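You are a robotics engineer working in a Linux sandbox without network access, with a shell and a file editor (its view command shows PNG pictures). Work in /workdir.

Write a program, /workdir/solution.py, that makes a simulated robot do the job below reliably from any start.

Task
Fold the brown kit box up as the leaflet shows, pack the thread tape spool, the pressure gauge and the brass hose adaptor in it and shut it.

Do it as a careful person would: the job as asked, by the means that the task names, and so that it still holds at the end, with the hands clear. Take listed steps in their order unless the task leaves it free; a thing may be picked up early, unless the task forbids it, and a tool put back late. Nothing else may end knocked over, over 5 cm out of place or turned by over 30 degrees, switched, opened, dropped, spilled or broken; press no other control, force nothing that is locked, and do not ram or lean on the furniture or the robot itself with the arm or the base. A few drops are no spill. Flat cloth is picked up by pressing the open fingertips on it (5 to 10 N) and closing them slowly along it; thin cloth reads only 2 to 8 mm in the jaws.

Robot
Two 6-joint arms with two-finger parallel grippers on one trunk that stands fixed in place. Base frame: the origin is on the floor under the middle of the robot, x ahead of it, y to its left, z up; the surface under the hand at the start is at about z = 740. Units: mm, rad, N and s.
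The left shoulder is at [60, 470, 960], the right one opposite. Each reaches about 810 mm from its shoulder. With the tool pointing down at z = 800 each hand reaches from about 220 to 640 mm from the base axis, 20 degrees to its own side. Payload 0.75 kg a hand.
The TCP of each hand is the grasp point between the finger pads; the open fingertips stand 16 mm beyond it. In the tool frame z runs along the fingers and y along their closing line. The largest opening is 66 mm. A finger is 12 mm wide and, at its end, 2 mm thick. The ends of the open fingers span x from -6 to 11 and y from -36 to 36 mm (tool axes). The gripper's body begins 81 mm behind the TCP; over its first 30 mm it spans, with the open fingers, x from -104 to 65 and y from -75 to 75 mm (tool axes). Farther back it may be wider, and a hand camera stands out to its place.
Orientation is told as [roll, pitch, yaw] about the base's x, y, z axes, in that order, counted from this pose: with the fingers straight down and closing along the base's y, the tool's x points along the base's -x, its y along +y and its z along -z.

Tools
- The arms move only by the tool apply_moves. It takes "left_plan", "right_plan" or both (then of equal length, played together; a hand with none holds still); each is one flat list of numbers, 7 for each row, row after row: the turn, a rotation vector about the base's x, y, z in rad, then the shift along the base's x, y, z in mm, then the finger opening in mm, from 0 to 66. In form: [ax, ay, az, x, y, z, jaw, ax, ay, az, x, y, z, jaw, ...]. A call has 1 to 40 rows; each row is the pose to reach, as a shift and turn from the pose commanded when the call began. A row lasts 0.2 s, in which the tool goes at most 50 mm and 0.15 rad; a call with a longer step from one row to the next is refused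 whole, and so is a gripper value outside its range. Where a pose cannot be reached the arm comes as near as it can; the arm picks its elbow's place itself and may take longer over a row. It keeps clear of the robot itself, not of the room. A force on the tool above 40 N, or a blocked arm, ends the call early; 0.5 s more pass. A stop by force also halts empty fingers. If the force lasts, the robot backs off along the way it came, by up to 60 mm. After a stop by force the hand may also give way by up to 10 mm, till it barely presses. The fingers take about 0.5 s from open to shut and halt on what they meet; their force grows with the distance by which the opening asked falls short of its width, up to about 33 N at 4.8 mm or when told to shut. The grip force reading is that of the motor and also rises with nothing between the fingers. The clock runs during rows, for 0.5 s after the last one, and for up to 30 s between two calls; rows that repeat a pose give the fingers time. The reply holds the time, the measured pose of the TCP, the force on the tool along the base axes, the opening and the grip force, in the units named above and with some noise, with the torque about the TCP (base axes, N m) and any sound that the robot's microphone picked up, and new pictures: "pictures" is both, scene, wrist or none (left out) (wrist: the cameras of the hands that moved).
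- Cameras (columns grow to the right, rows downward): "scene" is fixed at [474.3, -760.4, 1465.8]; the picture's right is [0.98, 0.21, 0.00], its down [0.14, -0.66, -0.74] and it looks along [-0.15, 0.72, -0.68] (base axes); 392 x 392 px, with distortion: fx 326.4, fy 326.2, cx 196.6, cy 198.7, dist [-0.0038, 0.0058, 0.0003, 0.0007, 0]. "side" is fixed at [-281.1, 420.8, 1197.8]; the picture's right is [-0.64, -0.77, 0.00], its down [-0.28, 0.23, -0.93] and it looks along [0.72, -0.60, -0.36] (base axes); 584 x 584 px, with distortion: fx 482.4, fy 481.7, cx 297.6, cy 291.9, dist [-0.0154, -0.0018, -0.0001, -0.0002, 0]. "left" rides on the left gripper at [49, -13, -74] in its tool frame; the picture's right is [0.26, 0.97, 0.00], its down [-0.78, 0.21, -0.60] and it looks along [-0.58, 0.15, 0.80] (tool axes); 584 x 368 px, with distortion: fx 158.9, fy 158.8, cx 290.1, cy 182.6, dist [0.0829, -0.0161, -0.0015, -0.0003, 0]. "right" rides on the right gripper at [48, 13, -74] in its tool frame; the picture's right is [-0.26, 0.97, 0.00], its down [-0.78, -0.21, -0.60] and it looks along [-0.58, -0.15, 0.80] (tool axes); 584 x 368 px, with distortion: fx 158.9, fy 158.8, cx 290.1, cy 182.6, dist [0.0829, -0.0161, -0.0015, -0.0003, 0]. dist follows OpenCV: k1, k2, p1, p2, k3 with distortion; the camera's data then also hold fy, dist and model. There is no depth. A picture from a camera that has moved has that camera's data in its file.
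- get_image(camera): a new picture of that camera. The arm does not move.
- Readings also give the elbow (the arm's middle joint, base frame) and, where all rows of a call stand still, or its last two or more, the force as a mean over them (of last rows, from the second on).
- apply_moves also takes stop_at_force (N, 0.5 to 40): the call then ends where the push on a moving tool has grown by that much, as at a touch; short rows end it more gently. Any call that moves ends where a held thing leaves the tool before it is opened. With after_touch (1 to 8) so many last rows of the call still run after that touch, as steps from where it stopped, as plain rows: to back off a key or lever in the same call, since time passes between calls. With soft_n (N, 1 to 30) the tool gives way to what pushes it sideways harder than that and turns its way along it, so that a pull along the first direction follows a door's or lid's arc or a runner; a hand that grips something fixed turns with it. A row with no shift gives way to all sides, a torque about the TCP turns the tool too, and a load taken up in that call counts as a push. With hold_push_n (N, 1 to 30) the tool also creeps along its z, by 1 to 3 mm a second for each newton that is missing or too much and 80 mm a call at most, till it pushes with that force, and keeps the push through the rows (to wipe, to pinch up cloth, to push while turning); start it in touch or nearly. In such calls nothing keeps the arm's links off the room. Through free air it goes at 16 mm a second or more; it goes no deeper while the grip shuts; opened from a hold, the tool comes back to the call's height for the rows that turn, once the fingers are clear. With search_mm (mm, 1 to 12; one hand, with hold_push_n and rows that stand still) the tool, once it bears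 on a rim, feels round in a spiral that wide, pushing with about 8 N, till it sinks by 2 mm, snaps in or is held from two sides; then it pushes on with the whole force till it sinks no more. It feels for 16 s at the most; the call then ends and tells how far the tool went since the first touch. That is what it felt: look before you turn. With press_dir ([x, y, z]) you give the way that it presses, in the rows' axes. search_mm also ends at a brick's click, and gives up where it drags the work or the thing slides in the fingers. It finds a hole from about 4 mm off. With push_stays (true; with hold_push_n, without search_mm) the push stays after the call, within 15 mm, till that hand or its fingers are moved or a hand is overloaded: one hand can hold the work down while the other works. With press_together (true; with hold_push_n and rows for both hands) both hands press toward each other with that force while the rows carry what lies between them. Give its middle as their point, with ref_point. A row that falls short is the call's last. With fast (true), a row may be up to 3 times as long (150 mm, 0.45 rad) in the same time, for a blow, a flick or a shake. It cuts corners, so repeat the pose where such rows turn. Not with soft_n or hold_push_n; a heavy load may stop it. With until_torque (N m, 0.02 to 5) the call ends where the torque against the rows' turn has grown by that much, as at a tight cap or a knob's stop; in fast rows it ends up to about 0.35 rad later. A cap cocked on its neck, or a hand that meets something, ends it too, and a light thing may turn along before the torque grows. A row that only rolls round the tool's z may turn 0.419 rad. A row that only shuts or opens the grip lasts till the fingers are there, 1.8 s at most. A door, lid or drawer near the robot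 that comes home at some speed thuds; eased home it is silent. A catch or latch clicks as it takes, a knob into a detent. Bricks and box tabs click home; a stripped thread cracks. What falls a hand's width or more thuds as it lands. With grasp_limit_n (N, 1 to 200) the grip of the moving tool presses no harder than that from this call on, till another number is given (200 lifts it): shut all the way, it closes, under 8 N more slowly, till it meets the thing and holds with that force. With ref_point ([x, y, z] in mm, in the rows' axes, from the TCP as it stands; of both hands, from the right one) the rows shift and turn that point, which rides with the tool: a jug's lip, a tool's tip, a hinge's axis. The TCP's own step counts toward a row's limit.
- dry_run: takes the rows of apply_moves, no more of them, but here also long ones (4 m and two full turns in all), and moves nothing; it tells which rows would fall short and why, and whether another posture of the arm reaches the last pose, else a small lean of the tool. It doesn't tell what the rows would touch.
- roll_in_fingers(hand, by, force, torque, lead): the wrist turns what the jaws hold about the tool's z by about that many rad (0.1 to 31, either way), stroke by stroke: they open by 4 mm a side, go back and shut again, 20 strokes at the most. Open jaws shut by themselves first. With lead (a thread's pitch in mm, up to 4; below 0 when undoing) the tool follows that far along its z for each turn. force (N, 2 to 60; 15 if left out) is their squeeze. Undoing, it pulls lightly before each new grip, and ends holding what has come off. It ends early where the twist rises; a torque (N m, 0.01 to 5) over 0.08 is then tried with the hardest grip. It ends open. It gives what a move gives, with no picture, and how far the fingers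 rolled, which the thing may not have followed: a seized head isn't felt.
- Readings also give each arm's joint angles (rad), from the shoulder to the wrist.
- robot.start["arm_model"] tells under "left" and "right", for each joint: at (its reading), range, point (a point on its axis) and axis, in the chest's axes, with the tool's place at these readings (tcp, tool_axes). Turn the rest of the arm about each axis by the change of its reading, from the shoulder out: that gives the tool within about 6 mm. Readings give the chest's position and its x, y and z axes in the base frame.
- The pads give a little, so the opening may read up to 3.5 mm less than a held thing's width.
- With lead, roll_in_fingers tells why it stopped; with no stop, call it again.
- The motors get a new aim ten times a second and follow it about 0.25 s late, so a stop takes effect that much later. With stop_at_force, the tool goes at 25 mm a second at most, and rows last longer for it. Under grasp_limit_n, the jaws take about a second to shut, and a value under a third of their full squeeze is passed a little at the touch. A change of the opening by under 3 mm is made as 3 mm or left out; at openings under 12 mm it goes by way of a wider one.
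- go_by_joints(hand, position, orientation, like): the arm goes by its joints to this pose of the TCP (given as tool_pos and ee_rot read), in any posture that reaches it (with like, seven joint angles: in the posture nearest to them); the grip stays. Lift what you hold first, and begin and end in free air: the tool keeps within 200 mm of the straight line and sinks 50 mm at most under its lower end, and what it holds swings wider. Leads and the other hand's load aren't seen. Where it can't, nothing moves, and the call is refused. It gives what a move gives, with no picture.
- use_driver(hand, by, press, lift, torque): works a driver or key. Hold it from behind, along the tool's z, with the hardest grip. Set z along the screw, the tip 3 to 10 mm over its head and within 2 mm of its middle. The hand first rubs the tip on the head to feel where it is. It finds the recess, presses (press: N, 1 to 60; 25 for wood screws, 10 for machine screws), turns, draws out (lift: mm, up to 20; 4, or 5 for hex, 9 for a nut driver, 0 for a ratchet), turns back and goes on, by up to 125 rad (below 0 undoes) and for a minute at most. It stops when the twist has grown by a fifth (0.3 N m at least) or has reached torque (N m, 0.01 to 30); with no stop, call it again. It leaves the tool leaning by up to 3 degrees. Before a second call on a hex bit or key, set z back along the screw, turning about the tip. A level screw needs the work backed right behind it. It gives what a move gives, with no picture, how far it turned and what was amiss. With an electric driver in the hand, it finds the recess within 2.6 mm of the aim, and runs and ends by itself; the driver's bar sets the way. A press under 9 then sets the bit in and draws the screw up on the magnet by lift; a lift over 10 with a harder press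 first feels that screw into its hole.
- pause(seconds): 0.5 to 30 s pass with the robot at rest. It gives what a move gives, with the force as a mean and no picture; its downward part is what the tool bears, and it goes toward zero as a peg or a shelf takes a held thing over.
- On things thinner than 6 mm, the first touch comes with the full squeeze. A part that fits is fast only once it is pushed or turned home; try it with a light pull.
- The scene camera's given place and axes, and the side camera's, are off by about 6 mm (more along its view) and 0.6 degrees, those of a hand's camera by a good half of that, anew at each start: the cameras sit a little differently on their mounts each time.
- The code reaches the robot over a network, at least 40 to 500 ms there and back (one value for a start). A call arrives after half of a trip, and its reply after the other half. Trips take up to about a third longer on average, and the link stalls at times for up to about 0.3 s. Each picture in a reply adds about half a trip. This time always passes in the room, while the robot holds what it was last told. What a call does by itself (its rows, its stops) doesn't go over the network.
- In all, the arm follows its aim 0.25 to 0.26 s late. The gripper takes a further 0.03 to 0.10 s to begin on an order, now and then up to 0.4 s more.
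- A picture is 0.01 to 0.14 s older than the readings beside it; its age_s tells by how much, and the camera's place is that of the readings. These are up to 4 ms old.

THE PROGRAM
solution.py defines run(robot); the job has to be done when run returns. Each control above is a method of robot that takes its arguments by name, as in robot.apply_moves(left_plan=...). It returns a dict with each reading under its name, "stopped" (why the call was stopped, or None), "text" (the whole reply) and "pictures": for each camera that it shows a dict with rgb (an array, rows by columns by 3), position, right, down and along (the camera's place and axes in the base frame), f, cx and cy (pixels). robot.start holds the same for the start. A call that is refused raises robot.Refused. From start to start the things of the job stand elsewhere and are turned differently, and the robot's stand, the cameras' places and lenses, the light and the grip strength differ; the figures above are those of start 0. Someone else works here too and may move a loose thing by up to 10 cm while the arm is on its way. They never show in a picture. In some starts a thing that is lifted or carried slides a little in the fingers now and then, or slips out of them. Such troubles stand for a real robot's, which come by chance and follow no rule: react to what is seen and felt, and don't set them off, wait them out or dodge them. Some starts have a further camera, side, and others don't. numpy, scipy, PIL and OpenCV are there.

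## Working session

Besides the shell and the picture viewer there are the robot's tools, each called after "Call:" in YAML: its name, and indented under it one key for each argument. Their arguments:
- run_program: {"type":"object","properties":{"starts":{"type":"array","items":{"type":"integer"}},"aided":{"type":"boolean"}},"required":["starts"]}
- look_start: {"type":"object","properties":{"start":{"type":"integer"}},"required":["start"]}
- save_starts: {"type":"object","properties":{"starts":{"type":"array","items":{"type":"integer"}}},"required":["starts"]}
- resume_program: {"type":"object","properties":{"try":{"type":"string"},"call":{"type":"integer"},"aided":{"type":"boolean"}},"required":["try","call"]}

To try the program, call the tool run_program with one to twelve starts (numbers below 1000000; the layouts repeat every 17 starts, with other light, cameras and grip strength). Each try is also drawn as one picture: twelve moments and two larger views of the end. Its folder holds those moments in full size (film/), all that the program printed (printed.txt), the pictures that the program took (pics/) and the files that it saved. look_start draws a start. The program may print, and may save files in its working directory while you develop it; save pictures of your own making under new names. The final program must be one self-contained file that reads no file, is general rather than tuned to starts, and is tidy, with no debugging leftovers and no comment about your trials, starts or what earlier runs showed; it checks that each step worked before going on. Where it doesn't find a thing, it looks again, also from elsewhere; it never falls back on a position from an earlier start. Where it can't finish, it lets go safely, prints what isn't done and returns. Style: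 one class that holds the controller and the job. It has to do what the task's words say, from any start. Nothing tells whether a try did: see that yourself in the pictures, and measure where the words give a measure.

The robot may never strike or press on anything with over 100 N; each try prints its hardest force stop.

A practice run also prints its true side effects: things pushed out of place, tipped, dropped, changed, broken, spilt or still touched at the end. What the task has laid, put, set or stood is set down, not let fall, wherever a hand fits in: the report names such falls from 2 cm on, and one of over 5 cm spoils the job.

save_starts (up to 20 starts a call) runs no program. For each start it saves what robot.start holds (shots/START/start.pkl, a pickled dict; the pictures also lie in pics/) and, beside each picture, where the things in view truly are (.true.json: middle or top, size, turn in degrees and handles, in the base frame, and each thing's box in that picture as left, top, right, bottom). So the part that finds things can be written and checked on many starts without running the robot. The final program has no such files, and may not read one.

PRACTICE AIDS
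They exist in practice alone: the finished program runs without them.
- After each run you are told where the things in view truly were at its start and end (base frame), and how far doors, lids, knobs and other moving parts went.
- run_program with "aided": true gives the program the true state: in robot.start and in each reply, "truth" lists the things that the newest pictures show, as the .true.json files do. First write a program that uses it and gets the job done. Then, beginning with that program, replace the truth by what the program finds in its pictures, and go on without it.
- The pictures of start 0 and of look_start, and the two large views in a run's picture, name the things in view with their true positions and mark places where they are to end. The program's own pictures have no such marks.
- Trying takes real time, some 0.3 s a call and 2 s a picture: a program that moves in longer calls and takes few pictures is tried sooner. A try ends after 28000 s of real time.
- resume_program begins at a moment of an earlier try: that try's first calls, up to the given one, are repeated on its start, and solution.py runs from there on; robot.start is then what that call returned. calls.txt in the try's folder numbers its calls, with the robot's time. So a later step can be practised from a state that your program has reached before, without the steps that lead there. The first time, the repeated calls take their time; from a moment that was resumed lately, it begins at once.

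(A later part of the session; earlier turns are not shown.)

```bash
cd /workdir; sed -n 1,480p part_job.py
```

```text
    # ---- small steps ----------------------------------------------------------------------

    def spot(self, name, point, folds=None):
        """A point of the flat blank as it lies in the room, with its panel's outward way and face normal."""
        axes, origin = self.frames(folds)[name][:2]
        return origin + axes @ np.r_[point, 0], axes @ np.r_[PANELS[name][2], 0], axes[:, 2]

    def at(self, x, y, z):
        axes, origin = self.box()
        return origin + axes @ [x, y, z]

    def in_room(self, place):
        """Where a place (x, y, yaw) in the box frame lies in the room."""
        return np.r_[self.at(*place[:2], 0)[:2], self.place()[2] + place[2]]

    def in_frame(self, place):
        offset = place - self.place()
        return np.r_[offset[:2] @ self.box()[0][:2, :2], offset[2]]

    @staticmethod
    def finger_skin(axes, jaw=0.0, sides=(1, -1)):
        """Points on the edges of the fingers' last 40 mm, from the middle of the fingertips."""
        ring = np.linspace(FINGER_END, np.roll(FINGER_END, -1, 0), 4)[:-1].reshape(-1, 3)
        edges = FINGER_END + (FINGER_UP - FINGER_END) * np.linspace(0, 4 / 3, 21)[:, None, None]
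        one = np.r_[ring, edges.reshape(-1, 3)] + Y * jaw / 2
        return np.concatenate([one * [1, side, 1] for side in sides]) @ np.swapaxes(axes, -1, -2)

    def behind(self, name, point, folds, skin, side=1):
        """Where the end of a finger with this skin goes to touch a panel near a point, from under or (-1) over it."""
        axes, origin = self.frames(folds)[name][:2]
        corners = np.array(PANELS[name][3], float)
        normals = unit((np.roll(corners, -1, 0) - corners)[:, ::-1] * [1, -1])
        local = skin @ axes
        over = ((local[:, :2] + point) @ normals.T < (corners * normals).sum(1) + 1).all(1)
        return origin + axes @ np.r_[point, -side * (HALF + (side * local[over, 2]).max(initial=0))]

    def count(self, name):
        """Count a try at something; gives the number of earlier ones."""
        self.tries[name] += 1
        return self.tries[name] - 1

    def park(self, hand):
        self.let_go(hand)
        if np.linalg.norm(self.pose(hand)[1] - self.parking(hand)[1]) > 30:
            self.travel(hand, *self.parking(hand), self.jaw[hand])

    def let_go(self, hand):
        if hand == self.holder:
            self.holder = None
            tip = self.pose(hand)[1]
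            self.move(hand, [(None, tip + 3 * Z, None, np.zeros(3))], free=False, rest=0)
            self.move(hand, [(None, tip + 65 * Z)])
            self.loosen(2, .01)

    def go(self, hand, axes, tip, jaw, zone=np.zeros((0, 4))):
        """Travel to a pose, with the other hand out of a zone and out of the way if it is idle; gives a shot from there."""
        other = OTHER[hand]
        if other != self.holder:
            centres, radii = self.balls(hand, axes, tip, jaw)
            body = self.body(other)
            if self.gap(body[:, :3], body[:, 3], np.r_[zone, np.c_[centres, radii]]) < 25 or self.route(hand, axes, tip, jaw) is None:
                self.park(other)
        self.travel(hand, axes, tip, jaw, pictures='wrist')
        return self.shot(hand, self.reading)

    def approach(self, hand, axes, tip, jaw, *zone):
        self.watch_box([self.go(hand, axes, tip, jaw, *zone)])

    def look_at(self, keys, known, ranges=(210, 290), sight=-Z, hands=HANDS):
        """A shot of some points by the hand that has the best view; known lists the postures used, and grows."""
        best = np.inf, None
        for hand in hands:
            ways = self.viewpoints(hand, keys, ranges, sight, [q for h, q in known if h == hand])
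            cost, index = self.choose(hand, ways, self.scenery(), (), best[0])
            if index is not None:
                best = cost, hand, ways.axes[index, 0], ways.tips[index, 0]
        if best[1] is None:
            raise RuntimeError('no hand gets a view')
        shot = self.go(*best[1:], 0, balls_at(np.linspace(keys.mean(0), best[3], 5), 30))
        known.append((best[1], self.aim[best[1]]))
        return shot

    def refit_box(self, shots):
        """Fit the box to some shots; where they deny it, look for it further off. Gives whether it is where it was."""
        state, doubt, place = self.state.copy(), self.doubt.copy(), self.place()
        self.fit(shots)
        borne, denied = self.evidence(shots)
        self.note('watch', borne, denied, self.place() - place)
        if borne > 30 and denied < .3 * borne:
            return True
        self.state, self.doubt = state, doubt
        shots = shots + [self.shot(camera) for camera in self.fixed]
        _, staying = self.find_box(shots, place, (0, 0, 0), (14, 14, .08))
        there, agreement = self.find_box(shots, place, (130, 130, .65), (14, 14, .08))
        self.note('search', staying, agreement, there - place)
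        if agreement > max(.3, staying * 1.15 + .05):
            self.believe(there)
        self.fit(shots)
        borne, denied = self.evidence(shots)
        if denied > 2 * borne + 30:
            raise RuntimeError('the box is not to be seen')
        return np.linalg.norm((self.place() - place) * [1, 1, 150]) < 25

    def watch_box(self, shots):
        stayed = self.refit_box(shots)
        self.parts.update({name: self.in_room(place) for name, place in self.packed.items()})
        if not stayed:
            raise RuntimeError('the box has moved')

    def inspect(self, name, angles, along=(), sight=None):
        """Let go of the box, look at a panel and measure its crease; gives the angle."""
        self.let_go(self.holder or 'left')
        known = []
        for _ in range(3):
            points, _, _, owner = self.rim(self.frames(), 14)
            _, out, face = self.spot(name, (0, 0), {name: 90})
            shot = self.look_at(points[np.isin(np.array(NAMES)[owner], (name, PANELS[name][0], *along))], known,
                                sight=unit(-out - (.45 if 'wing' in name else .1) * face) if sight is None else sight)
            self.loosen(4, .03)
            self.watch_box([shot])
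            if self.measure([shot], name, angles, along):
                break
        else:
            if np.subtract(*self.evidence([shot], names=(name, *along))) < 1:
                raise RuntimeError(f'the {name} cannot be made out')
        self.probe(shot['camera'], 'inspected ' + name, False)
        return self.folds()[name]

    def recognise(self, states, favour, span):
        """Look at the box, within a span of its y, from both ends; gives whether it is in the first of some states.

        That state is favoured by so many pixels. The creases are left as they are seen.
        """
        self.let_go(self.holder or 'left')
        known, scores = [], np.eye(len(states))[0] * favour
        for sight in ((1, 0, -1), (-1, 0, -1)):
            corners = np.array([self.at(*corner) for corner in grid((-80, 80), span, (0, 80))])
            shot = self.look_at(corners, known, (260, 330), unit(self.box()[0] @ sight))
            self.loosen(4, .03)
            scores = self.likeliest(shot, states, scores)
            self.note('state', states[scores.argmax()], np.sort(scores)[:-4:-1], {k: self.true_folds().get(k) for k in states[0]})
            self.watch_box([shot])
        return scores.argmax() == 0

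    def stands(self, name):
        """Whether a side, an ear, a wing or the flap is seen to stand as it should."""
        if name not in OVERFOLDS:
            return self.inspect(name, np.arange(-45, 130, 5.0)) > 72
        ears = [ear for ear in HINGES if PANELS[ear][0] == name]
        angle = self.inspect(name, np.arange(0, 130, 5.0), ears)
        for ear in ears:
            self.expect(ear, np.interp(angle, (83, 96), (0, -46)), 7)
        return angle > OVERFOLDS[name].least

    def hold(self, hand, axes, tip, force, push=np.zeros(3), *zone):
        """Press the card down with the shut fingers, coming in against a push so that the joints' friction resists it."""
        skin, start = self.finger_skin(axes), self.box()
        low, spot = skin[skin[:, 2].argmin()], ((tip - start[1]) @ start[0])[:2]
        self.approach(hand, axes, self.at(*spot, 65) - low, 0, *zone)
        touch = self.at(*spot, HALF) - low
        self.move(hand, [(None, touch + 10 * Z + 5 * unit(push))])
        self.holder = hand
        self.move(hand, [(None, touch), (None, touch, None, -force * Z)], 5, free=False)
        self.loosen(3, .015)

    def station(self, work, helper, hands, enough):
        """The cost of a step, where to move the box for it, the room needed, and the team for where the box now is."""
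        cost, hand, *indices = self.plan_team(work, helper, hands)
        zone = self.zone(zip((hand, OTHER[hand]), (work, helper), indices)) if hand else np.zeros((0, 4))
        here = self.place()[None]
        cost += (self.awkward(here) + self.unhandy(here))[0] + .7 * sum(map(self.bother, self.in_the_way(zone)))
        self.note('team', cost, hand, indices)
        better = self.better_place(work, helper, hands, cost - .3) if cost > enough else None
        return (*(better if better and better[1] else (cost, [], zone)), hand, indices)

    def team_up(self, work, helper, hands=HANDS, enough=2.5):
        """Get the box to where two hands can follow two tracks well, and the parts out of their way.

        Gives the working hand, the two tracks as they then lie, and the way chosen from each.
        """
        for _ in range(6):
            start = self.place()
            cost, goals, zone, hand, indices = self.station(work, helper, hands, enough)
            if not np.isfinite(cost):
                break
            if not (goals or self.in_the_way(zone)):
                return hand, work, helper, *indices
            self.clear(zone)
            for goal in goals:
                self.shift_box(goal)
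            enough = max(enough, cost)
            work, helper = (ways and carried(ways, start, self.place()) for ways in (work, helper))
        raise RuntimeError('a part of the box is out of reach')

    def hold_for(self, work, spots, force, enough=3):
        """Team up for a track while the other hand holds the card down; gives the hand, its way and that way's axes."""
        hand, work, helper, index, other = self.team_up(work, self.holding(spots, work), HANDS, enough)
        self.hold(OTHER[hand], helper.axes[other, 0], helper.tips[other, 0], force, work.push)
        return hand, index, work.axes[index, 0]

    def shift_box(self, goal):
        """Slide the box to a place, held by a side or, while it is flat, under the fingertips."""
        start = self.place()
        _, hand, ways, index = self.plan_shift(self.handles(), start, goal)
        if hand is None:
            raise RuntimeError('the box is out of reach')
        zone = self.zone([(hand, ways, index)])
        self.note('shift', hand, start, goal)
        if not ways.jaw:
            self.hold(hand, ways.axes[index, 0], ways.tips[index, 0], 8, np.zeros(3), zone)
            return self.drag(hand, goal)
        self.approach(hand, ways.axes[index, 1], ways.tips[index, 1], ways.jaw, zone)
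        path = carried(ways, start, np.linspace(self.place(), goal, 7))
        stops = list(zip(path.axes[:, index, 0], path.tips[:, index, 0]))
        self.move(hand, stops[:1], 12)
        self.move(hand, [(None, None, 10), (None, None, 0), (), ()] + stops[1:], 12, free=False)
        self.state[SLOT['box']] = goal
        self.loosen(5, .05)
        self.move(hand, [(None, None, ways.jaw), (), (), (None, stops[-1][1] + 55 * Z)], 12, pictures='wrist')
        self.watch_box([self.shot(hand, self.reading)])

    def drag(self, hand, goal):
        for _ in range(4):
            shift = (goal - self.place()) * [1, 1, 0]
            if np.linalg.norm(shift) < 8:
                break
            tip = self.pose(hand)[1] * [1, 1, 0] + self.pose(hand, self.aim[hand])[1] * Z
            shift *= min(1, 120 / np.linalg.norm(shift))
            if not np.isfinite(self.effort(hand, track(self.pose(hand)[0][None], [tip + shift], 0, 0))[0]):
                break
            self.move(hand, [(None, tip, None, unit(shift) * 3 - 8 * Z), (None, tip + shift), (None, None, None, -8 * Z)],
                      12, free=False, pictures='wrist')
            shots = [self.shot(hand, self.reading)] + [self.shot(camera) for camera in self.fixed]
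            self.believe(self.find_box(shots, self.place() + (self.pose(hand)[1] - tip) * [.85, .85, 0], (40, 40, .2), (10, 10, .05))[0])
            self.fit(shots)
            self.probe(hand, 'dragged', False)
        self.let_go(hand)

    # ---- the parts ------------------------------------------------------------------------

    def spot_part(self, name, shots, middle=(450, 0), span=(280, 640), least=.55):
        """Look for a part within a span of a middle; gives whether it was found."""
        place, _ = self.find_part(name, shots, np.array(middle), span, 6)
        place, agreement = self.find_part(name, shots, place, (8, 8), 2)
        self.note('part', name, place, agreement, len(shots), self.true_part(name))
        if agreement > least:
            if np.isnan(place[2]) and np.hypot(*(place - self.parts.get(name, place))[:2]) < 25:
                place[2] = self.parts.get(name, place)[2]
            self.parts[name] = place
        return agreement > least

    def seek_part(self, name):
        """Find a part anew: near where it was, else all over the table until two views agree."""
        def look(place):
            return self.look_at(placed(ring(80, 0), np.r_[place[:2], 0]), known, (290, 380))

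        shots, known = [self.shot(camera) for camera in self.fixed], []
        if name in self.parts:
            if self.spot_part(name, shots, self.parts[name], (18, 18), .65):
                return
            shots.append(look(self.parts[name]))
            if self.spot_part(name, shots[-1:], self.parts[name], (130, 130), .65):
                return
        for place in (self.place(), (400, -250), (560, -100), (560, 150), (350, -450), (350, 350), (300, 0)):
            if self.spot_part(name, shots, least=1.1):
                return
            shots.append(look(place))
        if not self.spot_part(name, shots):
            raise RuntimeError(f'the {name} is not to be seen')

    def parallax(self, name, shots, spots):
        """How far a part is from the first of two spots at which it seemed to be; they differ if the hand's height is misjudged."""
        eyes = np.array([self.view(shot)['eye'] for shot in shots])
        slopes = (spots - eyes[:, :2]) / (eyes[:, 2:] - TABLE - .8 * PARTS[name][1])
        shift, change = spots[1] - spots[0], slopes[1] - slopes[0]
        higher = np.clip(-(change @ shift) / (change @ change + .06), -2, 9)
        return np.r_[shift + slopes[1] * higher, -higher]

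    def pick(self, name, yaws, leans, hands):
        """Take hold of a part, looking at it again from above and from close by."""
        for _ in range(5):
            place = np.nan_to_num(self.parts[name])
            ways = self.for_fingers(self.grasps(name, place, yaws, leans), self.scenery([name]))
            _, hand, index = self.choose_hand(ways, self.scenery(PARTS), hands)
            if hand is None:
                raise RuntimeError(f'the {name} is out of reach')
            shot = self.go(hand, ways.axes[index, 1], ways.tips[index, 1], 66, self.swept(hand, ways, index))
            if not self.spot_part(name, [shot], place, (130, 130)):
                self.seek_part(name)
                continue
            change = (self.parts[name] - place) * [1, 1, name == 'gauge']
            if not (np.hypot(*change[:2]) < 25 and abs(wrap(change[2])) < .35):
                continue
            ways, place = carried(ways, place, place + change), self.parts[name]
            self.move(hand, [(ways.axes[index, 0], ways.tips[index, 0] + 32 * Z, ways.jaw)], 15, pictures='wrist')
            close = self.shot(hand, self.reading)
            if self.spot_part(name, [close], place, (10, 10)):
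                break
        else:
            raise RuntimeError(f'the {name} does not stay in view')
        tip = ways.tips[index, 0] + self.parallax(name, (shot, close), np.array([place[:2], self.parts[name][:2]]))
        self.move(hand, [(None, tip + 28 * Z), (None, tip)], 8)
        self.move(hand, [(None, None, 0)], free=False, rest=4)
        self.probe(hand, 'gripped', False)
        if not self.grips(hand, name):
            raise RuntimeError(f'the {name} is not in the jaws')
        self.carrier = hand

    def grips(self, hand, name):
        return abs(self.reading[hand + '_opening'] - PARTS[name][2]) < 8

    def carry_path(self, name, hand, axes, tip):
        """The poses that take a part to above a pose, as low and as straight as what stands between allows."""
        tools, line = self.pose(hand, np.linspace(self.aim[hand], self.joints_for(hand, axes, tip), 31))
        across = unit(np.cross(Z, line[-1] - line[0]))
        bends = [line[[10, 20]] + across * aside for aside in (0, 35, -35, 70, -70, 110, -110, 160, -160)]
        bends += [[self.at(x, y, 0), self.at(x, 10, 0)] for x in (-150, 150) for y in (100, 200, 260, 330)]
        tips = np.array([evenly(np.r_[line[:1], bend, line[-1:]] * [1, 1, 0], len(line)) for bend in bends])
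        between = np.linalg.norm(tips[:, :, None] - tips[:, None], axis=-1)
        low = self.scenery([name, 'leaflet'])
        far = np.linalg.norm(tips[..., None, :2] - low[:, :2], axis=-1)
        near = far < np.minimum(55, np.maximum(far[:, :1], 38) - 1 + between[:, 0, :, None] / 5)
        need = np.where(near, low[:, 2] + low[:, 3], 0).max(-1, initial=0) + 16
        tips[..., 2] = (need[:, None] - between).max(-1)
        tips = np.concatenate([np.maximum(tips, (-np.inf, -np.inf, TABLE + least)) for least in (28, 50, 72)])
        ways = track(np.broadcast_to(tools, tips.shape + (3,)), tips, 66, 0)
        room = self.room(*self.balls(hand, ways.axes, tips, 66), self.body(OTHER[hand]), self.scenery([name]), True)
        cost = (np.minimum(self.effort(hand, ways), 100) + (np.maximum(32 - room, 0) ** 2).mean(1) / 6 + (tips[..., 2].max(1) - TABLE) / 12
                + np.linalg.norm(np.diff(tips, axis=1), axis=2).sum(1) / 200 + (self.inside_table(tips) < 15).any(1) * 5)
        self.note('carry', cost.argmin(), cost.min(), tips[cost.argmin(), :, 2].max() - TABLE, room[cost.argmin()].min())
        return list(zip(tools, tips[cost.argmin()]))

    def carry(self, name, hand, axes, tip):
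        """Take the part in a hand to above a pose, and go on if it only slides in the fingers; gives a shot from there."""
        self.park(OTHER[hand])
        for tries_left in (2, 1, 0):
            path, before = self.carry_path(name, hand, axes, tip), self.pose(hand)[0]
            try:
                self.move(hand, path[:1], 12, free=False, carrying=True, rest=0)
                self.move(hand, path[1:], 22, free=False, carrying=True, rest=2, pictures='wrist')
                return self.shot(hand, self.reading)
            except RuntimeError:
                if not (tries_left and self.grips(hand, name)):
                    raise
            finally:
                self.parts[name] = np.r_[self.pose(hand)[1][:2], self.parts[name][2] + turn_of(self.pose(hand)[0] @ before.T)[2]]

    def set_down(self, name, hand, axes, tip):
        """Lower the part in a hand until it stands, let go of it and see where it is; gives a shot from above it."""
        self.move(hand, [(axes, np.r_[tip[:2], self.pose(hand, self.aim[hand])[1][2]]), (axes, tip + 5 * Z)], 10, free=False, rest=0)
        self.move(hand, [(axes, tip), (None, None, None, -3 * Z)], 3, free=False)
        self.probe(hand, 'put', False)
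        self.carrier = None
        opening = min(66, max(self.reading[hand + '_opening'], PARTS[name][2]) + 9)
        self.move(hand, [(None, None, opening), (), (), (None, None, None, np.zeros(3)), (None, tip + 25 * Z)], 10, free=False, rest=0)
        self.move(hand, [(None, tip + 75 * Z), (None, None, 66)], rest=2, pictures='wrist')
        shot = self.shot(hand, self.reading)
        if not self.spot_part(name, [shot], tip, (60, 60)):
            self.seek_part(name)
        return shot

    def plan_aside(self, name, hand, pose, zone, taker):
        """The cost of the best spot outside a zone for a part that a hand holds in a pose, and the pose there.

        The spot is to be easy for the hand that is to take the part next, or else far from the middle of the work.
        """
        start = np.r_[self.parts[name][:2], 0]
        spots = grid(np.arange(260, 730, 20), np.arange(-560, 660, 20), [0])
        spots = spots[(self.inside_table(spots) > 45) & (np.linalg.norm((spots - self.place())[:, :2], axis=1) > 100)]
        bearing = np.arctan2(*(np.r_[spots, [start]] - self.shoulder[hand]).T[1::-1])
        spots[:, 2] = bearing[:-1] - bearing[-1]
        there = carried(track(pose[0][None], [pose[1]], 66, 0), start, spots)
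        upright = carried(track(about(2, np.arange(4) * np.pi / 2) @ DOWN, [pose[1]], 66, 0), start, spots)
        ease = {h: np.minimum(self.effort(h, upright).min(1), 5) + np.maximum(
            np.linalg.norm((spots - self.shoulder[h])[:, :2], axis=1) - 540, 0) / 40 + np.maximum(320 - spots[:, 0], 0) / 15 for h in HANDS}
        points = placed(np.array([[0, 0, 10.]]), spots)
        solid = self.gap(points, 0, np.r_[self.scenery([name]), balls_at(self.footprint(self.place()), 0),
                                          balls_at(np.r_[self.obstacles * [1, 1, 0] + TABLE * Z, self.clutter], 45)])
        free, middle = self.gap(points, 0, zone), np.linalg.norm(spots[:, :2] - (430, 50), axis=1)
        cost = (self.effort(hand, there)[:, 0] + (np.maximum(85 - solid, 0) / 20) ** 2
                + (2 * ease[taker] if taker else np.minimum(*ease.values()) + np.maximum(430 - middle, 0) / 50)
                + np.where(free < 42, 12 + ease[OTHER[hand]], (np.maximum(90 - free, 0) / 45) ** 2)
                + np.linalg.norm((spots - start)[:, :2], axis=1) / 500 + (np.maximum(90 - self.inside_table(spots), 0) / 45) ** 2)
        ways = track(there.axes[:, 0, 0], there.tips[:, 0], 66, np.where(solid > 45, cost, np.inf))
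        cost, index = self.choose(hand, ways, self.scenery(PARTS))
        return cost, index is not None and (ways.axes[index, 0], ways.tips[index, 0])

    def set_aside(self, name, zone, taker=None):
        """Move a part out of a zone, to where it can be taken up again."""
        yaws = np.radians([yaw for yaw in range(0, 360, 15) if name != 'gauge' or 45 <= yaw % 180 <= 135])
        options = []
        for hand in HANDS:
            for lean in ((-10, 0, 10), (-20, 20), (-30, 30), (-50, -40, 40, 50)):
                ways = self.for_fingers(self.grasps(name, np.nan_to_num(self.parts[name]), yaws, lean), self.scenery([name]))
                cost, index = self.choose(hand, ways, self.scenery(PARTS))
                if index is not None:
                    options.append((cost + self.plan_aside(name, hand, (ways.axes[index, 0], ways.tips[index, 0]), zone, taker)[0], hand, lean))
        cost, hand, leans = min(options, default=(np.inf, None, None))
        self.stuck.add(name)
        if not np.isfinite(cost):
            raise RuntimeError(f'there is no place for the {name}')
        self.pick(name, yaws, leans, [hand])
        self.stuck.remove(name)
        held = self.pose(hand, self.aim[hand])
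        pose = self.plan_aside(name, hand, held, zone, taker)[1] or held
        self.note('aside', name, hand, cost, self.parts[name], pose[1])
        self.carry(name, hand, *pose)
        self.set_down(name, hand, *pose)

    def clear(self, zone):
        for _ in range(7):
            crowd = self.in_the_way(zone)
            if not crowd:
                return
            self.set_aside(max(crowd, key=lambda name: np.linalg.norm(self.parts[name][:2] - (430, 100))), zone)
        self.stuck.update(crowd)
        raise RuntimeError('the parts are in the way')

    def fetch(self, name):
        """Bring in a part that no hand can take from straight above, while the flat blank leaves room for that."""
        if self.choose_hand(self.takes(name, np.arange(12) * np.pi / 6), self.scenery(PARTS))[1] is None:
            self.set_aside(name, balls_at(self.footprint(self.place()), 70))
        return True

    def berth(self, name):
        return self.in_room(BERTHS[name][0])

    def lies_well(self, name):
        """Whether a part is in the box, clear of the other parts and of where they, the wings and the flap are to go."""
        points = (self.part_balls(name)[:, :3] - self.box()[1]) @ self.box()[0]
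        gaps = [np.hypot(*(self.parts[name] - (self.parts[other] if other in self.packed else self.berth(other)))[:2])
                - PARTS[other][0] - PARTS[name][0] + 3 + 3 * (other in self.packed) for other in PARTS if other != name]
        self.note('lies', name, abs(points[:, :2] - (0, 5)).max(0), gaps)
        return bool((abs(points[:, :2] - (0, 5)) < (63, 47)).all()) and min(gaps) > 0

    def takes(self, name, yaws):
        return self.for_fingers(self.grasps(name, np.nan_to_num(self.parts[name]), yaws), self.scenery([name]))

    def choose_packer(self):
        """Rank the hands by how well they get at the parts and into the box, and bring the box to the first."""
        tips = np.array([np.r_[self.berth(name)[:2], TABLE + 7] for name in PARTS])
        ways = track(self.box()[0] @ about(2, np.arange(4) * np.pi / 2) @ DOWN, tips, 60, 0)
        costs = {hand: self.station(ways, None, [hand], 1)[0]
                 + sum(min(self.choose(hand, self.takes(name, np.arange(12) * np.pi / 6), self.scenery(PARTS))[0], 4) for name in PARTS)
                 for hand in HANDS}
        self.packers = sorted(HANDS, key=costs.get)
        self.note('packers', costs)
        self.team_up(ways, None, self.packers[:1], 1.5)

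    def bring_together(self, name, hand, flips, yaws):
        """Get the box and a part to where a hand reaches both; gives the best of the two ways round, or None."""
        if not np.isfinite(self.station(self.grasps(name, self.berth(name), flips), None, [hand], 4)[0]):
            return None
        self.team_up(self.grasps(name, self.berth(name), flips), None, [hand], 4)
        last = np.full(3, np.inf)
        for tries_left in (3, 2, 1, 0):
            costs = np.array([self.choose(hand, self.takes(name, own), self.scenery(PARTS))[0] for own in yaws])
            cost, index = self.choose(hand, self.grasps(name, self.berth(name), flips)._replace(dislike=costs), self.scenery(PARTS))
            futile = not tries_left or np.hypot(*(self.parts[name] - last)[:2]) < 20
            if cost < 8 or futile or index is not None and self.in_box(self.parts[name]):
                return index
            last = self.parts[name]
            self.set_aside(name, balls_at(self.footprint(self.place()), 20), hand)

    def pack(self, name):
        """Put a part at its berth in the box; gives whether it lies well."""
        def pose():
            berths = self.grasps(name, self.berth(name), flips)
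            return berths.axes[index, 0], berths.tips[index, 0]

        flips = BERTHS[name][1] - BERTHS[name][0][2] + np.array([0, np.pi])
        yaws = flips[:, None] if name == 'gauge' else [np.radians(range(0, 360, 15))] * 2
        if not self.packers:
            self.choose_packer()
        if np.isnan(self.parts[name][2]):
            self.spot_part(name, [self.look_at(self.part_balls(name)[:, :3], [])], self.parts[name], (100, 100))
        for hand in self.packers:
            index = self.bring_together(name, hand, flips, yaws)
            if index is not None:
                break
```

```bash
cd /workdir; sed -n 480,780p part_job.py
```

```text
                break
        else:
            raise RuntimeError(f'the {name} is out of reach')
        self.watch_box([self.look_at(self.footprint(self.place())[:20], [], hands=[hand])])
        self.pick(name, yaws[index], (0,), [hand])
        for _ in range(3):
            if self.refit_box([self.carry(name, hand, *pose())]):
                break
        self.watch_box([self.set_down(name, hand, *pose())])
        if self.lies_well(name):
            self.packed[name] = self.in_frame(self.parts[name])
        return name in self.packed

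    def check_contents(self):
        """Look into the box once more and pack again what is not in it; gives whether everything was."""
        shot = self.look_at(np.array([self.at(*corner) for corner in grid((-80, 80), (-65, 65), (0, 50))]), [])
        self.watch_box([shot])
        for name in PARTS:
            if not self.spot_part(name, [shot], self.parts[name], (20, 20)):
                self.seek_part(name)
            if not (abs(self.in_frame(self.parts[name])[:2] - (0, 5)) + PARTS[name][0] < (74, 56)).all():
                self.packed.pop(name, None)
        missing = [name for name in PARTS if name not in self.packed]
        for name in missing:
            self.pack(name)
        return not missing

    # ---- folding --------------------------------------------------------------------------

    def arc(self, name, point, angles):
        return [self.spot(name, point, {name: a}) for a in angles]

    @staticmethod
    def pad_end(axes, way, jaw=PUSH_JAW):
        """From the middle of the open fingertips to the lower corner of the pad that lies toward a way."""
        corners = (FINGER_END[[0, 3]] + Y * jaw / 2 * np.sign(axes[:, 1] @ way)) @ axes.T
        return corners[corners[:, 2].argmin()]

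    def pad_stances(self, way, leans, jaw=PUSH_JAW):
        """Ways to push against a direction with one pad of the open jaws: axes, the pad's end, dislike."""
        toward = np.degrees(np.arctan2(-way[1], -way[0]))
        options = [(lean, aside, roll) for lean in leans for aside in range(-36, 37, 9) for roll in (90, 270)]
        axes = np.array([leaning(toward, lean) @ DOWN @ turn(way * np.radians(aside)) @ leaning(0, 0, toward + roll)
                         for lean, aside, roll in options])
        return (axes, np.array([self.pad_end(a, way, jaw) for a in axes]),
                np.array([(lean / 30) ** 2 + (aside / 30) ** 2 for lean, aside, _ in options]))

    def steer(self, point, way):
        """What to add to each newton of a push so that it points toward the holding hand."""
        aside, reach = np.cross(Z, way), self.pose(self.holder)[1] - point
        return aside * np.clip(reach @ aside / max(-reach @ way, 1), -.27, .27)

    def lift(self, hand, name, edge, hinge, last, end, pushes):
        """Put the pad on the table beside a flat panel, push at its edge and raise it by friction about a hinge.

        The pushes are those along the panel, at first and at last, and across it. Gives whether the pad kept its hold,
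        which shows in the jaws being forced open a little.
        """
        def holds():
            return self.reading[hand + '_opening'] > idle + .25 + pushes[1] / 50

        (start, way, _), idle = self.spot(name, edge, {hinge: 0}), self.reading[hand + '_opening']
        aside, outside = self.steer(start, way), start + way * 7 - Z * HALF - end
        self.move(hand, [(None, outside + 7 * Z)])
        J = self.jacobian(hand, self.aim[hand])[:3]
        pushes = np.minimum(pushes, 68 / np.linalg.norm(J @ (way @ J / STIFF)))
        self.move(hand, [(None, outside, None, -5 * Z), (None, outside - way * 7),
                         (None, None, None, pushes[0] * (aside - way) - 3.5 * Z)], 4, free=False, rest=2)
        self.probe(hand, 'at edge')
        if holds():
            stops, radius = [], (start - self.frames()[hinge][2]) @ way
            angles = np.degrees(np.cumsum(np.minimum(1.2 + np.arange(40) * .2, 4.4)) / radius)
            for angle in angles[angles < last]:
                point, out, face = self.spot(name, edge, {hinge: angle})
                stops.append((None, point - face * HALF - out * min(4, angle / 7) - end, None,
                              np.interp(angle / last, (.2, .8), pushes[:2]) * (aside - out) + face * pushes[2] * min(1, angle / 10)))
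            self.move(hand, stops, 4.5, free=False)
            self.probe(hand, 'lifted')
        held = holds()
        self.move(hand, [(None, self.pose(hand, self.aim[hand])[1] + way * 10 + 6 * Z, None, np.zeros(3)),
                         (None, outside + way * 28 + 45 * Z)], 10, pictures='wrist')
        self.loosen(3, .02)
        return held

    def heel(self, name, angle):
        """The turn by which the hand leans back as it presses a panel over."""
        return turn(self.frames()[name][3] * -np.radians(np.clip((angle - 85) * .35, 0, 24)))

    def push_stops(self, name, edge, axes, end, first, last, crease, pry):
        """With the pad under a panel's raised edge, swing the panel from one angle to another."""
        angles = np.linspace(first, last, int((last - first) / 11) + 2)
        aside, stops = self.steer(*self.spot(name, edge, {name: 0})[:2]), []
        for angle, (point, out, face) in zip(angles, self.arc(name, edge, angles)):
            under = axes[:, 2] if axes[:, 2] @ face < 0 else -out
            tip = point - face * HALF + under * np.clip((point[2] - TABLE - 4) * .8, 0, 13)
            strut, heel = np.interp(angle, (20, 80), (7, 0)), self.heel(name, angle)
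            push = crease * (1 + angle / 300) + np.interp(angle, (last - 14, last + 1), (0, pry))
            stops.append((heel @ axes, tip - heel @ end, None, (aside - out) * strut + face * push))
        return [stops[0][:2]] + stops

    def pushing(self, name):
        """The ways to raise a flat panel and press it over."""
        fold = OVERFOLDS[name]
        start, way, _ = self.spot(name, fold.edge, {name: 0})
        inset = np.array(fold.further) - np.array(PANELS[name][2]) * 13
        tips = [start + way * 10, start + way * 35 + 45 * Z] + [p for p, _, _ in self.arc(name, inset, (20, 90, 120, fold.most))]
        heels = np.array([self.heel(name, a) for a in (0, 0, 20, 90, 120, fold.most)])
        axes, ends, dislike = self.pad_stances(way, (7, 13))
        return track(heels @ axes[:, None], tips - apply(heels, ends[:, None]), PUSH_JAW, dislike)._replace(push=-LIFT_PUSHES[0] * way)

    def overfold(self, name):
        """Raise a flat panel by its edge and press it so far over that it springs back to where it is to stand."""
        fold = OVERFOLDS[name]
        hand, _, axes = self.hold_for(self.pushing(name), fold.spots, 22)
        start, way, _ = self.spot(name, fold.edge, {name: 0})
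        end = self.pad_end(axes, way)
        self.approach(hand, axes, start + way * 14 + Z * (self.spot(name, fold.edge)[0][2] - TABLE + 30) - end, PUSH_JAW)
        ears = [ear for ear in HINGES if PANELS[ear][0] == name]
        if self.folds()[name] > 3:
            self.measure([self.shot(hand, self.reading)], name, np.arange(0, 89, 4.0), ears)
        for push in LIFT_PUSHES:
            if self.folds()[name] > 12:
                break
            held = self.lift(hand, name, fold.edge, name, 46, end, (push, 9, fold.crease))
            self.expect(name, 17 * held, 3)
            shots = [self.shot(hand, self.reading)]
            self.fit(shots)
            self.measure(shots, name, np.arange(0, 61, 4.0), ears)
            self.probe(hand, 'rest', False)
        if self.folds()[name] <= 9:
            self.let_go(self.holder)
            return False
        self.press_over(hand, name, axes, end)
        for ear in ears:
            self.expect(ear, -30, 10)
        return self.stands(name)

    def press_over(self, hand, name, axes, end):
        """Get the pad under a raised panel, press it over until the finger's place tells that it is far enough, and leave."""
        fold, way = OVERFOLDS[name], self.spot(name, (0, 0), {name: 0})[1]
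        harder = self.count(name)
        goal, first = fold.most + 3 * harder, min(self.folds()[name], 60) * .8
        stops = self.push_stops(name, fold.further, axes, end, first, goal - 22 * (not fold.dwell), fold.crease, fold.pry * (1 + harder / 8))
        self.move(hand, [(None, stops[0][1] + way * 15)], 10)
        self.expect(name, fold.rest, 6)
        self.move(hand, stops, 7, free=False, rest=2)
        self.probe(hand, 'pressed')
        if (self.pose(hand)[1] - stops[-1][1])[2] < -10:
            raise RuntimeError(f'the {name} was not under the finger')
        (hinge, axis), pad = self.frames()[name][2:], stops[-1][0] @ axes.T @ end
        for _ in range(4):
            if fold.dwell:
                self.wait(1.5)
            reach = self.pose(hand)[1] + pad - hinge
            missing = goal - np.degrees(np.arctan2(reach[2], reach @ way))
            self.note('angle', goal - missing)
            if missing < 3:
                break
            swing = turn(axis * np.radians(min(missing, 14)) * (not fold.pry))
            self.move(hand, [(None, hinge + swing @ (self.pose(hand, self.aim[hand])[1] + pad - hinge) - pad, None,
                              swing @ self.load[hand] + .3 * fold.pry * unit(self.load[hand]))], 4, free=False, rest=2)
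        if fold.dwell:
            self.wait(fold.dwell)
        self.probe(hand, 'dwelt')
        stops, back = [], np.linspace(fold.most - 20, fold.most * .45, 4)
        for angle, (point, _, face) in zip(back, self.arc(name, np.array(fold.further) - np.array(PANELS[name][2]) * 13, back)):
            heel = self.heel(name, angle)
            stops.append((heel @ axes, point - face * 6 - heel @ end, None, np.zeros(3)))
        self.move(hand, stops + [(None, stops[-1][1] + 40 * Z)], 12)

    def ear_poses(self, name, angles):
        """How the tool may pinch an ear from above as that turns through some angles: axes, fingertips, dislike."""
        side, sign = PANELS[name][0], int(name[-1] + '1')
        options = [(lean, flip) for lean in (-16, -8, 0, 8, 16) for flip in (1, -1)]
        grasps = np.array([about(2, np.radians(lean)) @ np.c_[Y * flip * -sign, Z * flip, -sign * X] for lean, flip in options])
        folds = [{name: a, side: 88} for a in angles]
        return (np.array([self.frames(f)[name][0] for f in folds]) @ grasps[:, None],
                np.array([self.spot(name, (sign * 118.5, PANELS[name][2][1] * 101.3), f)[0] for f in folds]),
                np.array([(lean / 20) ** 2 for lean, _ in options]))

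    def turning(self, name):
        axes, tips, dislike = self.ear_poses(name, np.r_[self.folds()[name], np.linspace(self.folds()[name], 148, 6)])
        return track(axes, tips + np.eye(7)[0, :, None] * Z * 45, 20, dislike)

    def fold_ear(self, name):
        """Pinch an ear and turn it about its crease, far enough that it stays across the box."""
        hand, index, axes = self.hold_for(self.turning(name), EAR_SPOTS, 12)
        self.approach(hand, axes, self.ear_poses(name, [self.folds()[name]])[1][0] + 45 * Z, 40)
        axes, tips, _ = self.ear_poses(name, np.linspace(self.folds()[name], 148, 15))
        self.move(hand, [(axes[index, 0], tips[0])], 12)
        self.move(hand, [(None, None, 12), (None, None, 0), (), ()] + list(zip(axes[index], tips)), 10, free=False, rest=2)
        self.probe(hand, 'turned')
        self.wait(5)
        axes, tips, _ = self.ear_poses(name, [130, 110, 95, 86])
        self.expect(name, 87, 6)
        self.move(hand, list(zip(axes[index], tips)) + [(None, None, 30), (), (), (None, tips[-1] + 45 * Z)], 12)
        return self.stands(name)

    def tilt(self, angle):
        """The turn by which a tool comes to point further toward the lid."""
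        return turn(self.box()[0][:, 0] * np.radians(angle))

    @staticmethod
    def front_chain(total):
        """How the two creases above the upright front wall share a turn."""
        top = min(total * .8, 94)
        return {'front': 90.5, 'top': top, 'inner': total - top}

    def fold_front(self):
        """Raise the front wall, roll the inner wall over the ears and press its tabs home."""
        course = ((10, -167, 3), (10, -192, 48), (38, -186, 10), (38, -66, 88), (30, -47, 42), (20, -47, 29), (0, -56, 12))
        way = -self.box()[0][:, 1]
        axes, _, dislike = self.pad_stances(way, (0,))
        ways = track(np.array([self.tilt(lean) for lean, _, _ in course]) @ axes[:, None],
                     [self.at(0, y, z) for _, y, z in course], 36, dislike)._replace(
            push=-11 * way, alone=1, stages=[self.front_chain(total) for total in (20, 40, 60, 85, 114)])
        hand, _, steep = self.hold_for(ways, FRONT_SPOTS, 21, 3.5)
        axes, self.heard = self.tilt(-10) @ steep, ''
        if self.folds()['top'] + self.folds()['inner'] < 50:
            end = self.pad_end(steep, -self.box()[0][:, 1])
            self.approach(hand, steep, self.at(0, -184, 55) - end, PUSH_JAW)
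            if not any(self.folds()['front'] > 8 or self.lift_front(hand, end, push - 3) for push in LIFT_PUSHES):
                self.let_go(self.holder)
                return False
            self.raise_front(hand, axes)
        else:
            self.close_front(hand, axes)
        self.roll_inner(hand, axes)
        self.pinch_front(hand, axes)
        return self.front_is_locked()

    def front_is_locked(self):
        """Whether the tabs have clicked and the front wall is seen to stand; without a click it stands by friction alone."""
        clicked = 'click' in self.heard
        if clicked:
            self.assume(FRONT_STATES[0], 3)
        return self.recognise(FRONT_STATES, 200 if clicked else -400, (-150, 60)) and clicked

    def lift_front(self, hand, end, push):
        """Raise the front wall, with the inner wall on it, until it stays clear of the table."""
        held = self.lift(hand, 'inner', (0, -171.9), 'front', 46, end, (push, 7, 2))
        self.expect('front', 13 if held else 3, 4)
        shots = [self.shot(hand, self.reading)]
        self.fit(shots)
        self.measure(shots, 'front', np.arange(0, 31, 3.0), ('top', 'inner'))
        self.probe(hand, 'rest', False)
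        return self.folds()['front'] > 8 - 3 * held

    def raise_front(self, hand, axes):
        """With the back of the far finger under the inner wall's edge, swing the front wall up against the ears."""
        tool, slope, across = self.tilt(38) @ axes, self.tilt(38 - 23) @ -Z, self.tilt(38) @ self.box()[0][:, 1]
        stops = [(tool, self.at(0, -195, 40), 0), (None, self.at(0, -188, 12))]
        for i, angle in enumerate(np.linspace(self.folds()['front'], 88, 12)):
            point, out, face = self.spot('inner', (0, -171.9), {'front': angle, 'top': self.folds()['top'] + 7 * bool(i), 'inner': 5 * bool(i)})
            jaw = np.interp(angle, (50, 88), (0, 56))
            tip = point - face * HALF + (slope if slope @ face < 0 else -out) * np.clip(point[2] - TABLE - 7, 0, 19)
            stops.append((None, tip - across * (2 + jaw / 2), jaw, (face * 2.6 - out * np.interp(angle, (35, 75), (4, 0))) * bool(i)))
        self.move(hand, stops[:2], 14)
        self.move(hand, stops[2:], 7, free=False, rest=0)
        self.expect('front', 88, 3)
        self.probe(hand, 'front up')

    def close_front(self, hand, axes):
        """Push a front wall whose inner wall is already bent up against the ears with the near finger."""
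        tool = self.tilt(38) @ axes
        end, stops = self.pad_end(tool, -self.box()[0][:, 1], 66), []
        self.approach(hand, tool, self.at(0, -140, 85) - end, 66)
        for angle in np.linspace(min(self.folds()['front'], 80) - 12, 91, 7):
            point, _, face = self.spot('front', (0, -102), {'front': angle})
            stops.append((None, point - face * HALF - end, None, face * np.interp(angle, (45, 90), (0, 6.5)) * bool(stops)))
        self.move(hand, stops, 7, free=False, rest=0)
        self.expect('front', 90, 3)
        self.probe(hand, 'front up')

    def roll_inner(self, hand, axes):
        """Bend the inner wall over the ears with the far finger while the near one comes to back the front wall."""
        back, first, stops = self.box()[0][:, 1], min(self.folds()['top'] + self.folds()['inner'] + 12, 102), []
        for total in np.linspace(first, 114, int((114 - first) / 12) + 2):
            chain, lean = self.front_chain(total), self.tilt(np.interp(total, (45, 90, 114), (38, 29, 20)))
            tool, across = lean @ axes, lean @ back
            tip = self.behind('inner', (0, np.interp(total, (45, 90), (-154, -158))), chain,
                              self.finger_skin(tool, 0, [np.sign(tool[:, 1] @ back)]))
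            backed = max(first > 50, np.interp(total, (50, 105), (0, 1)))
            jaw = min(56, (tip - self.at(0, -68, 0)) @ back / (across @ back) + 28 * (1 - backed))
            push = [np.interp(total, (10, 50, 90, 114), row) for row in ((5, 7.5, 7.5, 7), (-1, 0, 1.5, 1.5), (0, 0, 2 * backed, 3))]
            _, out, face = self.spot('inner', (0, 0), chain)
            stops.append((tool, tip - across * jaw / 2, jaw, push @ np.array([face, out, back])))
        self.assume({'front': 50, 'top': 48, 'inner': 20}, 6)
        self.move(hand, stops + [(None, None, None, back - 6 * Z)], 4, free=False)
        self.probe(hand, 'rolled')
        if self.shortfall(hand)[2] > 6:
            self.mishaps[self.holder].append(self.aim[self.holder])
            raise RuntimeError('the inner wall is blocked')

    def pinch_front(self, hand, axes):
        """Squeeze the inner wall against the front wall and stroke it down so that its tabs click.

        While its crease is still fresh the tabs stall on the base; each squeeze bends the crease further for the next.
        """
        def astride(lean, jaw, push):
            return self.tilt(lean) @ axes, self.at(0, -68, 21) + self.tilt(lean) @ back * max(jaw, 8) / 2, jaw, -push * Z
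```

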